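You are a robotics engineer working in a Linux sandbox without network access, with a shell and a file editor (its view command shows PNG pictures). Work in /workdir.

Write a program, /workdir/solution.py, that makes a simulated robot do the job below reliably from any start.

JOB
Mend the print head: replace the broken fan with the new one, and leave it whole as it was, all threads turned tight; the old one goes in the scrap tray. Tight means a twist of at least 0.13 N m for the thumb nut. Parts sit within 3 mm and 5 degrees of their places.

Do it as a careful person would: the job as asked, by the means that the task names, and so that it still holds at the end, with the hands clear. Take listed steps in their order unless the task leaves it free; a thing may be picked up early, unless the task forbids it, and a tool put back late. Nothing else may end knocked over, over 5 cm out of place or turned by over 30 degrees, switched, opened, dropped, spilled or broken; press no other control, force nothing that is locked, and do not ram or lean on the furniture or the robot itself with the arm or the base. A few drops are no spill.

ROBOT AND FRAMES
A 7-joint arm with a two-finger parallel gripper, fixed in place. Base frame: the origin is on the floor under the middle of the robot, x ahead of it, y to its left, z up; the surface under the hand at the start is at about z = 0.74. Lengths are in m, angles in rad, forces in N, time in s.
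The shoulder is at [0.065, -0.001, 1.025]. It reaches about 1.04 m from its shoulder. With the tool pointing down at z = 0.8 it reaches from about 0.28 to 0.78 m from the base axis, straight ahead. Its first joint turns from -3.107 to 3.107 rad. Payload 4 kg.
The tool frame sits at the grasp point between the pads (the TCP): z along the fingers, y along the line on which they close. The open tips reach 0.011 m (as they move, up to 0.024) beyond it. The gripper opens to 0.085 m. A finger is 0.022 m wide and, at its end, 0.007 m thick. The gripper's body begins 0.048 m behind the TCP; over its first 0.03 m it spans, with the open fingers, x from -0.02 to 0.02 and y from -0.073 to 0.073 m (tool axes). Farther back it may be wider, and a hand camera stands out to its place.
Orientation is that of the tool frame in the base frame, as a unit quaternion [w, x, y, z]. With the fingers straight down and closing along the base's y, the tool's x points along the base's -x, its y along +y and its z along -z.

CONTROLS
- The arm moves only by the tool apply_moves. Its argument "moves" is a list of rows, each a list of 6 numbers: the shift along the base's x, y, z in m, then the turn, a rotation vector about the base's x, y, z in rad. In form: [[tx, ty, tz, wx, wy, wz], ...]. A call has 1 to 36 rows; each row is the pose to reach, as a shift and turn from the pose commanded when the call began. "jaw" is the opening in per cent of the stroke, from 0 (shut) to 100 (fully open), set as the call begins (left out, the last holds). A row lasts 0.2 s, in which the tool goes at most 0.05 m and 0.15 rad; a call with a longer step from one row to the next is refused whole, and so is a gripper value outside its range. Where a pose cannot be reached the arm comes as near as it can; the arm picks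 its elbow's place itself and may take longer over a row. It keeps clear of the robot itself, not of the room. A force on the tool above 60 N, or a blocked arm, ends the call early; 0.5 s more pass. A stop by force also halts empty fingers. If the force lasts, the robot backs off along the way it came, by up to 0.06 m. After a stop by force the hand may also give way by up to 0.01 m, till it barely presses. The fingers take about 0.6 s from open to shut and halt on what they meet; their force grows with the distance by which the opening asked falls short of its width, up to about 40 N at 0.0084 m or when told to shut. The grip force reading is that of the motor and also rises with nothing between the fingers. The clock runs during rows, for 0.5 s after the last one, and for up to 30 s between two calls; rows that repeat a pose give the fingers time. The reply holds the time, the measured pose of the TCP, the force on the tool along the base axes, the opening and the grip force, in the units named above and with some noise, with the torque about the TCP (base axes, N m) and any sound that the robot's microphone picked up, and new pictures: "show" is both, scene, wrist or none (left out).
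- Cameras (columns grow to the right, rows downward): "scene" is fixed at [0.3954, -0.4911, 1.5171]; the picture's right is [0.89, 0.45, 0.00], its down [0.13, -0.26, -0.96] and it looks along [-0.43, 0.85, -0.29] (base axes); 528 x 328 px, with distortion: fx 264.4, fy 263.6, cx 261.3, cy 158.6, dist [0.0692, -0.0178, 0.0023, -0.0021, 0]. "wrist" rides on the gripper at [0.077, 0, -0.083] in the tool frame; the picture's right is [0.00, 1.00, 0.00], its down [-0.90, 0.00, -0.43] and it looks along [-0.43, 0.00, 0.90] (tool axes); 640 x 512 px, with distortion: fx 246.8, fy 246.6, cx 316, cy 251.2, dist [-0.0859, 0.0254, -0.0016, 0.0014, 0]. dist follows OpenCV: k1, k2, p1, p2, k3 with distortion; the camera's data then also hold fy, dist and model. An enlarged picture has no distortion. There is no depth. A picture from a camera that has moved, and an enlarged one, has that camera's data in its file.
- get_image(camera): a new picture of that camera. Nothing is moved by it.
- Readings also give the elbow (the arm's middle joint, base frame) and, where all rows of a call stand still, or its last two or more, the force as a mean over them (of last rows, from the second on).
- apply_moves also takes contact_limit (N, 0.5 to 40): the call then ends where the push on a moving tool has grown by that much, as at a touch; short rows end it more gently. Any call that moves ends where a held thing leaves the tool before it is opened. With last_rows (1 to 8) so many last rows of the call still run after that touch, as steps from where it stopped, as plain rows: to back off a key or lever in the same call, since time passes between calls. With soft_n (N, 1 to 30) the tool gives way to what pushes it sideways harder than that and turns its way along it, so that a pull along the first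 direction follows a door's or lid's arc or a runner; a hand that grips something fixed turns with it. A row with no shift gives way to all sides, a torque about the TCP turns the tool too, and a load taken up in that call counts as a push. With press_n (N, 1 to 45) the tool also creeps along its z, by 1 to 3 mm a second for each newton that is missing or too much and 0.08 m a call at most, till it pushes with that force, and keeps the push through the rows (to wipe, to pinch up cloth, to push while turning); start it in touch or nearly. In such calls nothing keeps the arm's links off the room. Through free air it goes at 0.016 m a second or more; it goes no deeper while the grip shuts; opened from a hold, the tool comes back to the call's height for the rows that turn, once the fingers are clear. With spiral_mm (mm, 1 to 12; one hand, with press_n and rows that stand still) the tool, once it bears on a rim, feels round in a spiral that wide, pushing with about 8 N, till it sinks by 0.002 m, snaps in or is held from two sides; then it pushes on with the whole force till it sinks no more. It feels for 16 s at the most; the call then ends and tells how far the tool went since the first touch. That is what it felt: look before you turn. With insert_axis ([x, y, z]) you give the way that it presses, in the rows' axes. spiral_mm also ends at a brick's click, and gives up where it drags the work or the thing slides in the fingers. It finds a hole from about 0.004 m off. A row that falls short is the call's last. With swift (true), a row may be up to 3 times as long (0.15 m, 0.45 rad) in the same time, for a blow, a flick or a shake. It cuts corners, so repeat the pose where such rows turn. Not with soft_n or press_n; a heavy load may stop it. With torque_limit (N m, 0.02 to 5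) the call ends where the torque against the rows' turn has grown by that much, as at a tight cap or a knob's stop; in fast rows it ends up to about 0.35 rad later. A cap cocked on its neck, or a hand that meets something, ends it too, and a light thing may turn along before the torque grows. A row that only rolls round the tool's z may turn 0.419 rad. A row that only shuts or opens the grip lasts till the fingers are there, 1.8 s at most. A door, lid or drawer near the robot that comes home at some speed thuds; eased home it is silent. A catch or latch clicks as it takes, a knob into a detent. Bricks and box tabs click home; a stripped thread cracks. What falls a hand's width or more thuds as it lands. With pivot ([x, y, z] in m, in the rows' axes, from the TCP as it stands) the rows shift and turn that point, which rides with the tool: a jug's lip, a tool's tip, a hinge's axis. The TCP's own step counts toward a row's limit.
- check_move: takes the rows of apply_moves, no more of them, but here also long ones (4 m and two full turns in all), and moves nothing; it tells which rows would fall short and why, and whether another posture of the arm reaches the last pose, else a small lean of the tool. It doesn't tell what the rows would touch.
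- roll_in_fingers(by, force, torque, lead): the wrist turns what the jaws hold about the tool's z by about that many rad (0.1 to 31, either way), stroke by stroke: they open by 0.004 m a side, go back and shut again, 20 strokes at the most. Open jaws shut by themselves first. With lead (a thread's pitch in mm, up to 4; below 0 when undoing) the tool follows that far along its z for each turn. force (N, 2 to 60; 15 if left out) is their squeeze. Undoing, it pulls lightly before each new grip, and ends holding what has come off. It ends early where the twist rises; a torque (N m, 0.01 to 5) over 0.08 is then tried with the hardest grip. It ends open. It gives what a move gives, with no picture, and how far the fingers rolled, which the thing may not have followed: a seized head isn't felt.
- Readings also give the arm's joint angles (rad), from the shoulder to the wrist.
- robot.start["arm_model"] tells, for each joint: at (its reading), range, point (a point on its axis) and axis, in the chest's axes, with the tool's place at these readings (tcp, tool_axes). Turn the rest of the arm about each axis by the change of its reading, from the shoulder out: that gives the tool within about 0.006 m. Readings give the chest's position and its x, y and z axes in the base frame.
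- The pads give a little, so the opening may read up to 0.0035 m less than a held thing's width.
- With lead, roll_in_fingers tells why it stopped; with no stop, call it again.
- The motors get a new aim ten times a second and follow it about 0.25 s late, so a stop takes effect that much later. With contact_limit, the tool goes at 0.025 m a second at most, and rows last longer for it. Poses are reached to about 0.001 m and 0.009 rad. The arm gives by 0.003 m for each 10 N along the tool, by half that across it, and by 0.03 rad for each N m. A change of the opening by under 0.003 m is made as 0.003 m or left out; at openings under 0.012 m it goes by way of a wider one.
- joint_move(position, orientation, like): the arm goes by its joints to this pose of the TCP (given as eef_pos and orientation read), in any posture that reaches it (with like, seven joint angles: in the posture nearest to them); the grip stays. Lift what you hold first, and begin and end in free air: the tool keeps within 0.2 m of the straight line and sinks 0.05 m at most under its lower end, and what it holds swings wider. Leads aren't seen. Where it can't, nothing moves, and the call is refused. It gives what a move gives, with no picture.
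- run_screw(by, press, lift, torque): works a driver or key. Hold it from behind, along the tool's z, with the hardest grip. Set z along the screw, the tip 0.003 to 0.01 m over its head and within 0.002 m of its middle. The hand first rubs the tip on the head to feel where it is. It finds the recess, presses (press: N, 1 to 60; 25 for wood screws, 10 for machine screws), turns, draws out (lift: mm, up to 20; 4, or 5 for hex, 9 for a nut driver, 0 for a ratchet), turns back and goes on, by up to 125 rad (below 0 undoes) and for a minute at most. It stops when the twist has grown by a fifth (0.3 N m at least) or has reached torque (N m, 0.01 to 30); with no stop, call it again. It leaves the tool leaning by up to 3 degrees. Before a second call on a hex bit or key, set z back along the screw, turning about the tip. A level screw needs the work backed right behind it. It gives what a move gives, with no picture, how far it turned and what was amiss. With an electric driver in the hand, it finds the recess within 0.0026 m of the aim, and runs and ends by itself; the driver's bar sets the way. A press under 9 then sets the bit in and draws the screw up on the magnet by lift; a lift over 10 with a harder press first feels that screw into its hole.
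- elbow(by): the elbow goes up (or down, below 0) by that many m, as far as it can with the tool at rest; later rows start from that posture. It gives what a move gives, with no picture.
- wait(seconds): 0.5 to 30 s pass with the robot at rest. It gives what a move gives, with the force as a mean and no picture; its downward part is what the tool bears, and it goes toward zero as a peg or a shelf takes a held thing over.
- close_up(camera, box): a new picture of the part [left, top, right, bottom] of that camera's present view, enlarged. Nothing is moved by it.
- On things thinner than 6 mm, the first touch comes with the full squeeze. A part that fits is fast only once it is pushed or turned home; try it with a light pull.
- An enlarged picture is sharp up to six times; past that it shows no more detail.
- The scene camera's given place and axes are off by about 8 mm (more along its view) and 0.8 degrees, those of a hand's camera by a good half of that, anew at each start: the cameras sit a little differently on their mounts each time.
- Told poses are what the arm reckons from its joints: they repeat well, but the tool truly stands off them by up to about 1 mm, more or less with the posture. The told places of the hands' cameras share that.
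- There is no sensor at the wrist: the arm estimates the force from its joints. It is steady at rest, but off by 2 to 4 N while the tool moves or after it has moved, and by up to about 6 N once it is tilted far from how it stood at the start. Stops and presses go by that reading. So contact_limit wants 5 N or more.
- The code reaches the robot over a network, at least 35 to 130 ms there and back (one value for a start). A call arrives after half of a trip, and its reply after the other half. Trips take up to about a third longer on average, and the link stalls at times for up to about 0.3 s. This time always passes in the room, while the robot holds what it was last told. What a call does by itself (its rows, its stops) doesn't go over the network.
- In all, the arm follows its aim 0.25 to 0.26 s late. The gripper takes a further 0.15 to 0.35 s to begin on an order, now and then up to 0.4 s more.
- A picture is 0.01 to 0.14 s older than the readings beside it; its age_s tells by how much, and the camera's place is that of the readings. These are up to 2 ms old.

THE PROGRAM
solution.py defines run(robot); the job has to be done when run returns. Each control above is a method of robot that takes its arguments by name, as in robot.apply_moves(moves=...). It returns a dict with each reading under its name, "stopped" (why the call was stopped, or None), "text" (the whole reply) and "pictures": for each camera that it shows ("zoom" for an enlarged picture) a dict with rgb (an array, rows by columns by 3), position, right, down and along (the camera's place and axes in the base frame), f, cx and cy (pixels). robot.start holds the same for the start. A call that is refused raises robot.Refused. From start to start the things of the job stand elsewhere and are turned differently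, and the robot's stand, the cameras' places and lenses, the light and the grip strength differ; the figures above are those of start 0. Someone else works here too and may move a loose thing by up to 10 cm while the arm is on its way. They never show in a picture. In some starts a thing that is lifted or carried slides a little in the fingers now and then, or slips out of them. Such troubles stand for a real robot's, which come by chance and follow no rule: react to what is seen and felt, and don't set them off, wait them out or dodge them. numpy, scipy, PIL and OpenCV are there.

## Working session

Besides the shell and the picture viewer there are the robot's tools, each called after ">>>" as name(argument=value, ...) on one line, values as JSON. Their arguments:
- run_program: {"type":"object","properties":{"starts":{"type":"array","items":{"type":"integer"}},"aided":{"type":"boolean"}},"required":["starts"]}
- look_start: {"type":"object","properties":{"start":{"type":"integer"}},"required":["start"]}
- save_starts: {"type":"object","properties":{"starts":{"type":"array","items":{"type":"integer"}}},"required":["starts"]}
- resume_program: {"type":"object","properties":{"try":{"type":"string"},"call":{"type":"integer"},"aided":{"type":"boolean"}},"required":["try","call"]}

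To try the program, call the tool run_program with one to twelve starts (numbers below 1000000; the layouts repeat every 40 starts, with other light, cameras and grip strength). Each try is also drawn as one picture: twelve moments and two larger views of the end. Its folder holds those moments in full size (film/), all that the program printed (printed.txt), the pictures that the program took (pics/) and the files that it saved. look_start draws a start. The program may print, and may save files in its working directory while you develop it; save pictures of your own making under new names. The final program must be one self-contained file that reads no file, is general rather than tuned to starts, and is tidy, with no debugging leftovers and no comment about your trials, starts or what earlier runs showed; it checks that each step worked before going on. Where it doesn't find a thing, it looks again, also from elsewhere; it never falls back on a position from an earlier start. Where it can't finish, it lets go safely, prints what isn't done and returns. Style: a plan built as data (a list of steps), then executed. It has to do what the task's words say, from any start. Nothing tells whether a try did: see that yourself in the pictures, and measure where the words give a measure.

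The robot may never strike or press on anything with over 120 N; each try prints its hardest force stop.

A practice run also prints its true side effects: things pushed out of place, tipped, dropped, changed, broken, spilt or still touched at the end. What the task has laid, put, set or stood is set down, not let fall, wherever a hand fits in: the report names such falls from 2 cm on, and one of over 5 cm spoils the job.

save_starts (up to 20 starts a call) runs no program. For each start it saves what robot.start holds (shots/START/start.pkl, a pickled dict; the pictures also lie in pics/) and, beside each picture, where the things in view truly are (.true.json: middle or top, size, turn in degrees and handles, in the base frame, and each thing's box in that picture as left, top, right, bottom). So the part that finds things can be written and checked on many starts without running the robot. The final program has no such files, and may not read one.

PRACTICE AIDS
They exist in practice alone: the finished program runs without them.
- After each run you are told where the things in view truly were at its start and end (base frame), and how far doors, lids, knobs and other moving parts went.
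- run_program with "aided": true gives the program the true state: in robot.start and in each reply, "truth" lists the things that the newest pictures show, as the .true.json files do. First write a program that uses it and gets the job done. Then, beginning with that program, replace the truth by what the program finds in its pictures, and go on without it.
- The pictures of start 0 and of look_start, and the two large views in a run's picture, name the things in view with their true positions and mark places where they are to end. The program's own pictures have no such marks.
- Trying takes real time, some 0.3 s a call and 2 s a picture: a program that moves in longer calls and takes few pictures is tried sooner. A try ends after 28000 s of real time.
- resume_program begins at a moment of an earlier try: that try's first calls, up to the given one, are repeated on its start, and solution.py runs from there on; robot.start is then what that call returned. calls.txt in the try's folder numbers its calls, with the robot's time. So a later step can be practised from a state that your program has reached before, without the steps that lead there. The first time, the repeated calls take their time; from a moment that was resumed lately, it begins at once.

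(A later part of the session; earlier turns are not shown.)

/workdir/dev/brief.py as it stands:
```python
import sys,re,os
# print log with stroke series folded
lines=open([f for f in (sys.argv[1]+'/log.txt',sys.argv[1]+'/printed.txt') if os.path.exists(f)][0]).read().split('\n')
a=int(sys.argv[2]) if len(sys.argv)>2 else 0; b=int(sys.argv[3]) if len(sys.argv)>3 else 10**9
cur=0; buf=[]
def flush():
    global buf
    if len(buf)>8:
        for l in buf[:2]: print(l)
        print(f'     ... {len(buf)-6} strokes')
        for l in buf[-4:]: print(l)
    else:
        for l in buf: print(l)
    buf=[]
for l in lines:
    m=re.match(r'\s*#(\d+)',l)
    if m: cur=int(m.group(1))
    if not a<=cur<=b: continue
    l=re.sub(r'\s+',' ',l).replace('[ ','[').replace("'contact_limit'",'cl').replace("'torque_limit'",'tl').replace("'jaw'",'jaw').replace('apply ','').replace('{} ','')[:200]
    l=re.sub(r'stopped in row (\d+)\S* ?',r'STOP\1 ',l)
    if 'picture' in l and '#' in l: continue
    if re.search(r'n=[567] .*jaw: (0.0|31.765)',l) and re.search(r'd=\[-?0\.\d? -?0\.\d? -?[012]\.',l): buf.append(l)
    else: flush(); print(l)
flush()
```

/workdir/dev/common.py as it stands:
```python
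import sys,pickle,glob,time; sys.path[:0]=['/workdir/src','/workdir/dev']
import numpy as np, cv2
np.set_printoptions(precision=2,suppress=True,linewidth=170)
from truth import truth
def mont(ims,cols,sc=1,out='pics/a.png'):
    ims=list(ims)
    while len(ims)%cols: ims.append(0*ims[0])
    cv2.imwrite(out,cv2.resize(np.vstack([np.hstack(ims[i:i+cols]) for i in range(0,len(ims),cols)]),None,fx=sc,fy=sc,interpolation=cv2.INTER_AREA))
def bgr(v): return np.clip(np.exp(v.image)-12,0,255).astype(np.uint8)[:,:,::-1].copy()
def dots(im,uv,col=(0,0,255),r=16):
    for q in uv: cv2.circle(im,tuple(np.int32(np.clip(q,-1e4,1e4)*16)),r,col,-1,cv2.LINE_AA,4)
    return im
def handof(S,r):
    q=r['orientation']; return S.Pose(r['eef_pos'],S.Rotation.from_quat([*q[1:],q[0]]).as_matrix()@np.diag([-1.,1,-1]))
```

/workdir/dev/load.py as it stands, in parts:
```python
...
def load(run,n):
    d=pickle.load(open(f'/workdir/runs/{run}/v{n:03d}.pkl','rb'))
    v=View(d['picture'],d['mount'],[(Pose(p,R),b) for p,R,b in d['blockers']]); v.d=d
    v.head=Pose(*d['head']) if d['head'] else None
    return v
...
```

View /workdir/runs/035_start48/film.png

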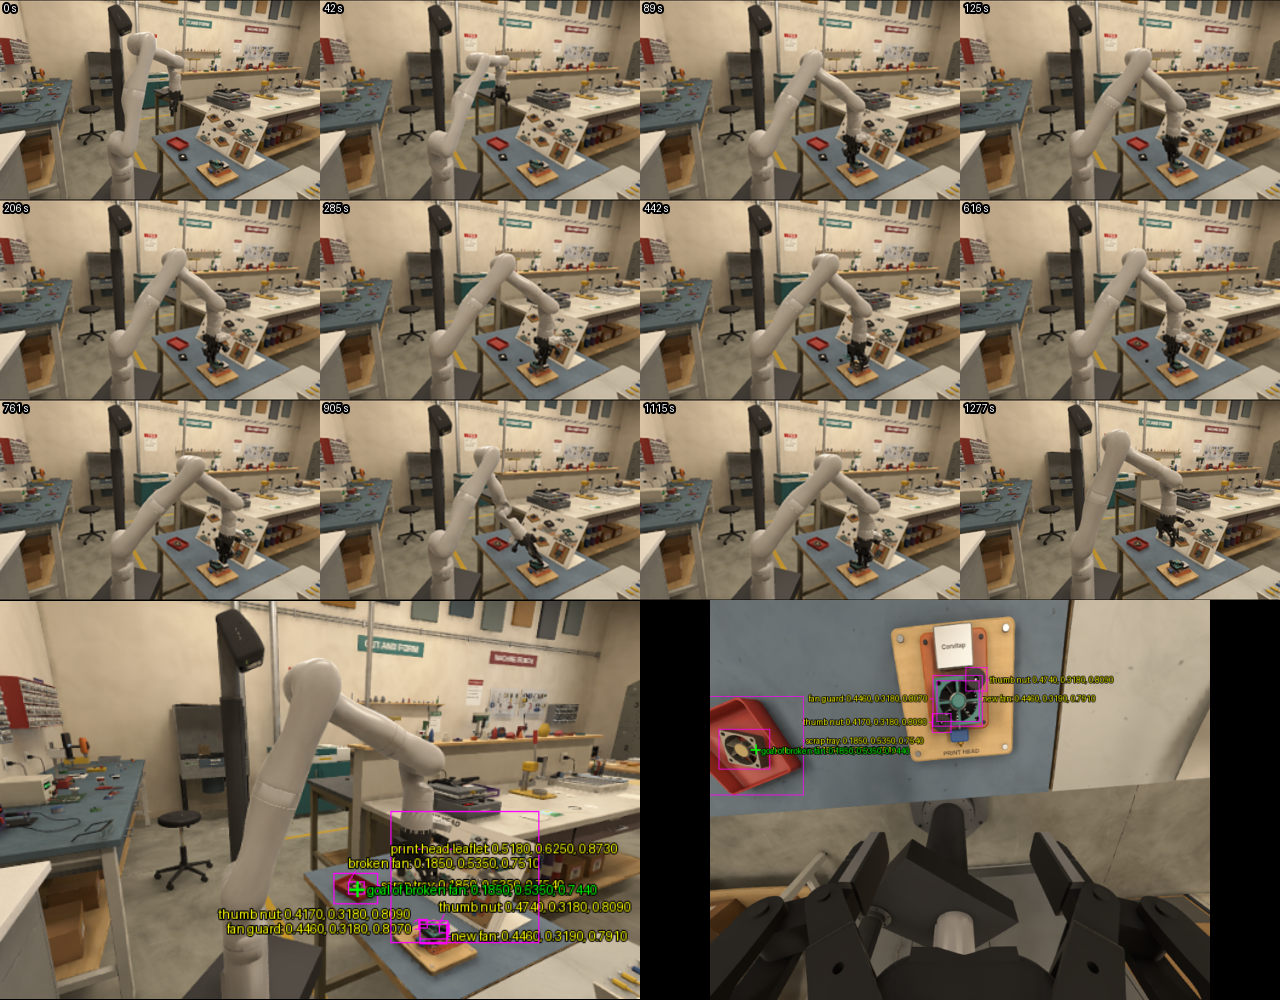

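```bash
cd /workdir && cat dev/load.py; python3 - <<'E'
import sys; sys.path.insert(0,'dev')
from load import *
ims=[bgr(load('035_start48',n)) for n in (22,29,30,55,56,57,61,71)]
mont(ims,4)
E
python3 dev/brief.py runs/035_start48 356 430 | cut -c1-200
```

```text
from common import *
import importlib.util
src=''.join(open(f'/workdir/src/{n}.py').read() for n in ('a_vision','b_arm','c_job'))
exec(compile(src,'sol','exec'),globals())
def load(run,n):
    d=pickle.load(open(f'/workdir/runs/{run}/v{n:03d}.pkl','rb'))
    v=View(d['picture'],d['mount'],[(Pose(p,R),b) for p,R,b in d['blockers']]); v.d=d
    v.head=Pose(*d['head']) if d['head'] else None
    return v
def rel(v,p):
    q=v.head.inverse()*p; return f"{q.p*1e3} yaw={np.degrees(q.yaw):.1f} tilt={np.degrees(q.tilt):.1f}"
def draw(v,shape,pose,col=(0,0,255),im=None):
    im=bgr(v) if im is None else im
    pts,_,_=outline(v,shape,pose); return dots(im,v.project(pose(pts)),col,24)
 fit v054 NUT share=0.98 [-20. -20. 63.8] yaw=0.1 tilt=0.5
== screw on the rear thumb nut (t=724, call 356)
 grasp rear nut w=19 yaw-easy=-1.34 pitch=0.12 roll=0.00 part tilt=0.12
 #357 728s n=15 d=[-144.7 53.5 -64.1] {jaw: np.float64(32.235)} -> [-159.9 -85. 72. ] w=27.1 F=[0.2, 0.4, 1.5] Tz=-0.16 j3=0.2 j5=-0.0 j6=0.6 j7=-1.4 
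 fit v055 NUT share=1.00 [-152.3 -81.2 -1.3] yaw=-149.1 tilt=6.9
 fit v055 NUT share=1.00 [-152.4 -81.2 -1.4] yaw=-147.6 tilt=6.9
 #359 731s n=7 d=[2.9 -1.3 -27.7] {cl: 12} -> [-156.8 -83.6 44.6] w=27.1 F=[-1.0, 0.3, 2.7] Tz=-0.11 j3=0.2 j5=-0.0 j6=0.5 j7=-1.3 
 #360 732s n=2 d=[-0.2 -0. -0.1] {cl: 12} -> [-156.8 -83.6 44.8] w=27.1 F=[-0.9, 0.0, 2.9] Tz=0.0 j3=0.2 j5=-0.0 j6=0.5 j7=-1.3 
 #361 732s n=2 d=[-0.2 -0. -0.1] {cl: 12} -> [-156.8 -83.6 44.7] w=27.1 F=[-0.9, 0.0, 2.9] Tz=-0.01 j3=0.2 j5=-0.0 j6=0.5 j7=-1.3 
 #362 733s n=2 d=[-0.2 -0. -0.1] {cl: 12} -> [-157.4 -84.7 44.7] w=27.1 F=[-0.7, 0.6, 1.5] Tz=-0.09 j3=0.2 j5=-0.0 j6=0.5 j7=-1.3 
 #363 735s n=5 d=[2.3 -0.6 -19.9] {cl: 8} -> [-155.7 -83.1 25.4] w=27.1 F=[-2.9, 1.2, 3.9] Tz=-0.03 j3=0.2 j5=-0.0 j6=0.5 j7=-1.3 
 #364 736s n=2 d=[0. 0. 0.] {jaw: 0.0} -> [-155.3 -83.5 25.8] w=18.7 F=[-2.1, 0.3, 6.2] Tz=-0.11 j3=0.2 j5=-0.0 j6=0.5 j7=-1.3 
 #365 738s n=2 d=[0. 0. 0.] {jaw: 26.706} -> [-155.3 -83.7 25.9] w=23.3 F=[-1.7, 1.1, 2.3] Tz=-0.15 j3=0.2 j5=-0.0 j6=0.5 j7=-1.3 
 #366 739s n=2 d=[0. 0. 0.] {jaw: 0.0} -> [-155.3 -83.5 25.9] w=18.7 F=[-1.7, 1.1, 2.3] Tz=-0.13 j3=0.2 j5=-0.0 j6=0.5 j7=-1.3 
 #367 741s n=4 d=[0. 0. 10.] {cl: 20} -> [-155.3 -82.6 34.4] w=18.7 F=[-0.5, -0.6, 1.7] Tz=-0.15 j3=0.2 j5=-0.0 j6=0.5 j7=-1.3 
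 #368 744s n=12 d=[196.5 -52.5 77.4] -> [20.3 19.6 112.2] w=18.7 F=[0.5, 0.5, 1.0] Tz=-0.08 j3=-0.1 j5=0.1 j6=0.9 j7=-0.1 
 fit v056 NUT share=0.89 [20.7 20.2 84.2] yaw=-95.2 tilt=4.1 in hand [-0.5 0.3 -27.9] tilt=3.8 (was [-0.4 -0.5 -27.5])
 fit v056 NUT share=0.89 [20.7 20.2 84.2] yaw=-95.2 tilt=4.1 in hand [-0.5 0.3 -27.9] tilt=3.8 (was [-0.4 -0.5 -27.5])
 fit v056 NUT share=0.90 [20.4 24.3 88.7] yaw=-95.1 tilt=8.6 in hand [-4.5 -0.3 -23.5] tilt=8.3 (was [-0.4 -0.5 -27.5])
 #370 745s n=3 d=[0.9 1.7 -7.5] {cl: 12} -> [19.6 21.2 104.4] w=18.7 F=[-1.1, 0.8, 1.1] Tz=-0.13 j3=-0.1 j5=0.1 j6=1.0 j7=-0.0 
 #371 747s n=6 d=[0. 0. -13.4] {cl: 6} -> [19.5 21.6 90.8] w=18.7 F=[-2.3, 0.6, 2.3] Tz=-0.04 j3=-0.1 j5=0.1 j6=1.0 j7=-0.0 
 #372 748s n=4 d=[0. 0. -5.] {cl: 6} -> [19.3 22. 90. ] w=18.7 F=[-2.0, 0.5, 2.4] Tz=-0.15 j3=-0.1 j5=0.1 j6=1.0 j7=-0.0 STOP4 the force on the tool changed by as much a 
 #373 751s n=12 d=[0.5 -1.7 -0.8] -> [21.2 20.5 90. ] w=18.7 F=[-3.4, 0.2, 4.5] Tz=-0.08 j3=0.2 j5=-0.2 j6=0.9 j7=-1.1 
 #374 752s n=2 d=[0. 0. 3.] -> [21.5 20.5 92.1] w=18.7 F=[-0.9, 1.3, 1.6] Tz=-0.32 j3=0.2 j5=-0.2 j6=0.9 j7=-1.1 
 #375 753s n=1 d=[0. 0. -3.] -> [21.2 20.3 89.9] w=18.7 F=[-1.0, -0.5, 4.2] Tz=-0.25 j3=0.2 j5=-0.2 j6=0.9 j7=-1.1 
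>> screw on the rear thumb nut: the rear nut does not catch the thread
 #376 755s n=7 d=[1. -0.8 20. ] {cl: 15} -> [22.4 21.4 109.5] w=18.7 F=[0.5, -0.8, 0.7] Tz=-0.22 j3=0.2 j5=-0.2 j6=1.0 j7=-1.1 
 #377 758s n=15 d=[-1.3 2.4 3.5] -> [20. 21.8 112.5] w=18.7 F=[-0.2, 1.6, 1.8] Tz=-0.16 j3=-0.1 j5=0.1 j6=1.0 j7=-0.0 
 fit v057 NUT share=0.84 [19.8 20.4 84.2] yaw=-95.0 tilt=0.4 in hand [-0.3 -0.1 -28.3] tilt=3.9 (was [-0.5 0.3 -27.9])
 fit v057 NUT share=0.84 [19.8 20.4 84.2] yaw=-95.0 tilt=0.4 in hand [-0.3 -0.1 -28.3] tilt=3.9 (was [-0.5 0.3 -27.9])
 fit v057 NUT share=0.63 [19.2 14.2 78.7] yaw=-95.0 tilt=4.4 in hand [5.5 -0.2 -34.2] tilt=0.9 (was [-0.5 0.3 -27.9])
 #379 760s n=3 d=[0.3 -0.3 -7.6] {cl: 12} -> [19.8 21.9 105.1] w=18.7 F=[-1.4, 0.2, 0.8] Tz=-0.03 j3=-0.1 j5=0.1 j6=1.0 j7=-0.0 
 #380 761s n=2 d=[0.1 -0.2 -0.1] {cl: 12} -> [19.8 22.2 105.5] w=18.7 F=[-1.5, 0.2, 0.8] Tz=-0.03 j3=-0.1 j5=0.1 j6=1.0 j7=-0.0 
 #381 762s n=2 d=[-0. -0.3 -0.2] {cl: 12} -> [20.7 22.1 104.4] w=18.7 F=[0.3, 0.1, 1.1] Tz=-0.1 j3=-0.1 j5=0.1 j6=1.0 j7=-0.0 
 #382 762s n=2 d=[-0.3 -0. 0.2] {cl: 12} -> [20.7 21.8 104.8] w=18.7 F=[-0.1, 0.4, 0.8] Tz=-0.19 j3=-0.1 j5=0.1 j6=1.0 j7=-0.0 
 #383 764s n=6 d=[0. 0. -13.4] {cl: 6} -> [20.6 21. 96.2] w=18.7 F=[0.4, 0.3, 2.3] Tz=-0.11 j3=-0.1 j5=0.1 j6=1.0 j7=-0.0 STOP6 the force on the tool changed by as much a 
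 #384 771s n=3 d=[0. 0. 0.] {'press_n': 6, 'spiral_mm': 3} -> [19.8 22.1 90.3] w=18.7 F=[-1.0, 0.1, 3.0] Tz=-0.15 j3=-0.1 j5=0.1 j6=1.0 j7=-0.1 STOP3 it sank and bears again, or is held fr
 #385 774s n=12 d=[0.4 -2.7 -0.8] -> [21.7 20.7 90.2] w=18.7 F=[-3.2, 0.8, 3.9] Tz=-0.03 j3=0.2 j5=-0.3 j6=0.9 j7=-1.1 
 #386 775s n=2 d=[0. 0. 2.9] -> [21.9 20.7 91.5] w=18.7 F=[-3.6, 1.3, 0.8] Tz=-0.02 j3=0.2 j5=-0.3 j6=0.9 j7=-1.1 
 #387 776s n=1 d=[0. 0. -2.9] -> [21.6 20.5 90.6] w=18.7 F=[-4.1, 0.4, 3.1] Tz=-0.04 j3=0.2 j5=-0.3 j6=0.9 j7=-1.1 
>> screw on the rear thumb nut: the rear nut does not catch the thread
 #388 778s n=6 d=[1.3 -1. 19.9] {cl: 15} -> [23.2 22. 109.3] w=18.7 F=[-0.2, 0.1, 2.0] Tz=-0.15 j3=0.2 j5=-0.2 j6=1.0 j7=-1.1 
 #389 781s n=15 d=[-1.8 3. 3.5] -> [19.7 21.9 112.7] w=18.7 F=[-1.6, 0.4, 0.7] Tz=-0.03 j3=-0.1 j5=0.1 j6=1.0 j7=-0.0 
 fit v058 NUT share=0.89 [20.5 20.8 87.6] yaw=-95.1 tilt=0.4 in hand [-0.5 1. -25.1] tilt=4.1 (was [-0.3 -0.1 -28.3])
 fit v058 NUT share=0.89 [20.5 20.8 87.6] yaw=-95.1 tilt=0.4 in hand [-0.5 1. -25. ] tilt=4.2 (was [-0.3 -0.1 -28.3])
 fit v058 NUT share=0.86 [20.7 22.5 89.4] yaw=-95.0 tilt=1.3 in hand [-2.2 1. -23.2] tilt=5.0 (was [-0.3 -0.1 -28.3])
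 #391 783s n=4 d=[-0.9 0.4 -11.1] {cl: 12} -> [18.8 21.9 101.7] w=18.7 F=[0.4, 1.6, 1.4] Tz=-0.01 j3=-0.1 j5=0.1 j6=1.0 j7=-0.0 
 #392 784s n=2 d=[-0.1 -0.2 0. ] {cl: 12} -> [18.8 21.7 101.6] w=18.7 F=[0.3, 1.6, 1.4] Tz=-0.01 j3=-0.1 j5=0.1 j6=1.0 j7=-0.0 
 #393 784s n=2 d=[-0. -0.2 0.1] {cl: 12} -> [19.5 21.5 101.3] w=18.7 F=[-0.5, 1.4, 1.0] Tz=-0.15 j3=-0.1 j5=0.1 j6=1.0 j7=-0.0 
 #394 785s n=2 d=[-0.2 0.1 0.2] {cl: 12} -> [19.2 21.9 102.1] w=18.7 F=[-0.6, 1.2, 1.5] Tz=-0.14 j3=-0.1 j5=0.1 j6=1.0 j7=-0.0 
 #395 787s n=6 d=[0. 0. -13.4] {cl: 6} -> [19.2 21.4 88.1] w=18.7 F=[-0.3, 1.0, 2.3] Tz=-0.04 j3=-0.1 j5=0.1 j6=1.0 j7=-0.0 
 #396 789s n=4 d=[0. 0. -5.] {cl: 6} -> [19.2 21.6 88.1] w=18.7 F=[-1.9, 1.3, 2.9] Tz=-0.03 j3=-0.1 j5=0.1 j6=1.0 j7=-0.0 STOP4 the force on the tool changed by as much a 
 #397 800s n=3 d=[0. 0. 0.] {'press_n': 6, 'spiral_mm': 3} -> [18.8 21.6 88. ] w=18.7 F=[0.8, 0.0, 2.6] Tz=-0.14 j3=-0.1 j5=0.1 j6=1.0 j7=-0.0 STOP3 it sank and bears again, or is held fro
 #398 803s n=12 d=[1.7 -1.9 -0.8] -> [21.1 20.4 87.9] w=18.7 F=[-2.5, -2.4, 3.7] Tz=-0.04 j3=0.2 j5=-0.2 j6=0.9 j7=-1.1 
 #399 804s n=2 d=[0. 0. 2.9] -> [21.1 20.7 89.3] w=18.7 F=[-3.0, -2.5, -0.2] Tz=-0.02 j3=0.2 j5=-0.2 j6=0.9 j7=-1.1 
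 #400 804s n=1 d=[0. 0. -2.9] -> [21.2 20.7 88.3] w=18.7 F=[-3.8, -2.7, 3.2] Tz=0.07 j3=0.2 j5=-0.2 j6=0.9 j7=-1.1 
>> screw on the rear thumb nut: the rear nut does not catch the thread
 #401 806s n=7 d=[0.9 -0.7 20. ] {cl: 15} -> [22.4 21.9 107. ] w=18.7 F=[-1.7, 0.0, -0.1] Tz=-0.22 j3=0.2 j5=-0.2 j6=1.0 j7=-1.1 
 #402 810s n=15 d=[-2.5 2.2 2.6] -> [19.8 21.4 109.8] w=18.7 F=[-0.3, 0.1, 1.3] Tz=-0.14 j3=-0.1 j5=0.1 j6=1.0 j7=-0.0 
 fit v059 NUT share=0.85 [20.1 20. 84.9] yaw=-94.8 tilt=0.0 in hand [-0.4 0.4 -24.9] tilt=4.0 (was [-0.5 1. -25.1])
 fit v059 NUT share=0.85 [20.1 20. 84.9] yaw=-94.8 tilt=0.0 in hand [-0.4 0.4 -24.9] tilt=4.0 (was [-0.5 1. -25.1])
 fit v059 NUT share=0.82 [20.1 21.7 86.4] yaw=-94.2 tilt=1.2 in hand [-2. 0.2 -23.2] tilt=5.1 (was [-0.5 1. -25.1])
 #404 811s n=3 d=[0.2 -0.3 -8.2] {cl: 12} -> [19.7 21.9 101. ] w=18.7 F=[0.0, 0.6, 1.1] Tz=0.01 j3=-0.1 j5=0.1 j6=1.0 j7=-0.0 
 #405 812s n=2 d=[-0.2 -0.2 0.2] {cl: 12} -> [19.4 20.9 101.3] w=18.7 F=[-0.2, 0.7, 0.5] Tz=0.04 j3=-0.1 j5=0.1 j6=1.0 j7=-0.0 
 #406 813s n=2 d=[0.2 0. 0.1] {cl: 12} -> [19.4 21.1 101.3] w=18.7 F=[-0.1, 1.5, 0.7] Tz=0.09 j3=-0.1 j5=0.1 j6=1.0 j7=-0.0 
 #407 815s n=6 d=[0. 0. -13.4] {cl: 6} -> [19.3 21.8 88.2] w=18.7 F=[0.2, 0.7, 4.3] Tz=-0.03 j3=-0.1 j5=0.1 j6=1.0 j7=-0.0 STOP6 the force on the tool changed by as much a 
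 #408 825s n=3 d=[0. 0. 0.] {'press_n': 6, 'spiral_mm': 3} -> [19.2 20.6 88. ] w=18.7 F=[-0.3, 0.1, 1.2] Tz=-0.02 j3=-0.1 j5=0.1 j6=0.9 j7=-0.0 STOP3 it sank and bears again, or is held fr
 #409 828s n=12 d=[1.1 -0.7 -0.8] -> [20.6 20.5 88.1] w=18.7 F=[-0.9, -0.4, 3.9] Tz=-0.12 j3=0.2 j5=-0.2 j6=0.9 j7=-1.1 
 #410 829s n=2 d=[0. 0. 3.1] -> [20.2 20.2 89.5] w=18.7 F=[-0.2, -1.1, 1.4] Tz=-0.07 j3=0.2 j5=-0.2 j6=0.9 j7=-1.1 
 #411 830s n=1 d=[0. 0. -3.1] -> [20.4 20.4 88. ] w=18.7 F=[0.7, -0.9, 1.7] Tz=0.12 j3=0.2 j5=-0.2 j6=0.9 j7=-1.1 
>> screw on the rear thumb nut: the rear nut does not catch the thread
 #412 831s n=6 d=[0.5 -0.5 20. ] {cl: 15} -> [20.5 20.7 107.3] w=18.7 F=[-0.7, 0.8, 1.4] Tz=-0.16 j3=0.2 j5=-0.2 j6=0.9 j7=-1.2 
 #413 835s n=15 d=[-0.7 1.3 2.4] -> [19.5 21.2 109.7] w=18.7 F=[-1.2, 0.7, 1.9] Tz=-0.04 j3=-0.1 j5=0.1 j6=1.0 j7=-0.0 
 fit v060 NUT share=0.87 [20. 19.9 84.8] yaw=-95.3 tilt=0.3 in hand [-0.4 0.5 -24.9] tilt=4.0 (was [-0.4 0.4 -24.9])
 fit v060 NUT share=0.87 [20. 19.9 84.8] yaw=-95.3 tilt=0.3 in hand [-0.4 0.5 -24.9] tilt=4.0 (was [-0.4 0.4 -24.9])
 fit v060 NUT share=0.84 [20.1 20.8 85.7] yaw=-95.2 tilt=0.5 in hand [-1.3 0.5 -23.9] tilt=4.5 (was [-0.4 0.4 -24.9])
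 #415 836s n=3 d=[0. 0.1 -8.1] {cl: 12} -> [19.3 20.8 101.7] w=18.7 F=[-0.9, 0.1, 1.2] Tz=0.02 j3=-0.1 j5=0.1 j6=1.0 j7=-0.0 
 #416 837s n=2 d=[0.3 0.1 -0. ] {cl: 12} -> [19.3 20.9 101.9] w=18.7 F=[-0.9, 0.1, 1.3] Tz=0.03 j3=-0.1 j5=0.1 j6=1.0 j7=-0.0 
 #417 838s n=2 d=[0.2 0.1 -0.1] {cl: 12} -> [19.8 21.9 101.1] w=18.7 F=[-0.1, 0.7, 0.7] Tz=-0.02 j3=-0.1 j5=0.1 j6=1.0 j7=-0.0 
 #418 839s n=2 d=[-0.2 -0.1 0.2] {cl: 12} -> [19.2 21. 102.1] w=18.7 F=[-0.3, 0.7, 0.7] Tz=-0.08 j3=-0.1 j5=0.1 j6=1.0 j7=-0.0 
 #419 841s n=6 d=[0. 0. -13.4] {cl: 6} -> [19.3 21.4 88.1] w=18.7 F=[-0.7, 0.2, 0.5] Tz=0.01 j3=-0.1 j5=0.1 j6=1.0 j7=-0.0 
 #420 842s n=4 d=[0. 0. -5.] {cl: 6} -> [19.3 21.4 88.1] w=18.7 F=[-0.7, -0.3, 0.8] Tz=-0.12 j3=-0.1 j5=0.1 j6=1.0 j7=-0.0 STOP4 the force on the tool changed by as much a 
 #421 859s n=3 d=[0. 0. 0.] {'press_n': 6, 'spiral_mm': 3} -> [20.1 21. 87.4] w=18.7 F=[-1.9, 0.4, 6.5] Tz=0.02 j3=-0.1 j5=0.1 j6=0.9 j7=0.0 
 #422 862s n=12 d=[-0.1 -1.2 -0.8] -> [21.2 20. 88. ] w=18.7 F=[-2.3, 0.0, 10.2] Tz=0.05 j3=0.2 j5=-0.2 j6=0.9 j7=-1.1 
 #423 863s n=2 d=[0. 0. 3.6] -> [20.9 19.8 88.1] w=18.7 F=[-0.8, 1.1, 4.4] Tz=0.02 j3=0.2 j5=-0.2 j6=0.9 j7=-1.1 
 #424 864s n=1 d=[0. 0. -3.6] -> [20.8 19.8 88. ] w=18.7 F=[-3.5, 0.3, 11.0] Tz=0.0 j3=0.2 j5=-0.2 j6=0.9 j7=-1.1 
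 #425 866s n=2 d=[0. 0. 0.] {jaw: np.float64(32.235)} -> [21. 20. 88.] w=28.1 F=[-1.9, 0.5, 1.4] Tz=-0.01 j3=0.2 j5=-0.2 j6=0.9 j7=-1.1 
 #426 867s n=5 d=[0.9 -2. 48. ] -> [22.8 19. 131.8] w=28.1 F=[-1.7, 0.6, 1.6] Tz=-0.25 j3=0.2 j5=-0.2 j6=1.0 j7=-1.1 
 #427 870s n=13 d=[-1.6 2.9 8.9] {jaw: np.float64(32.235)} -> [19.4 19.7 140.6] w=28.1 F=[-1.0, 0.0, 0.0] Tz=-0.27 j3=-0.1 j5=0.1 j6=1.0 j7=0.0 
 fit v061 NUT share=0.60 [20.1 20.1 62. ] yaw=0.0 tilt=1.1
 #429 872s n=3 d=[-31.1 -24.8 79.1] {jaw: 100.0} -> [15.1 -20. 219.4] w=85.2 F=[-1.6, 0.6, 2.5] Tz=0.02 j3=-0.1 j5=0.1 j6=1.1 j7=-0.0 
```

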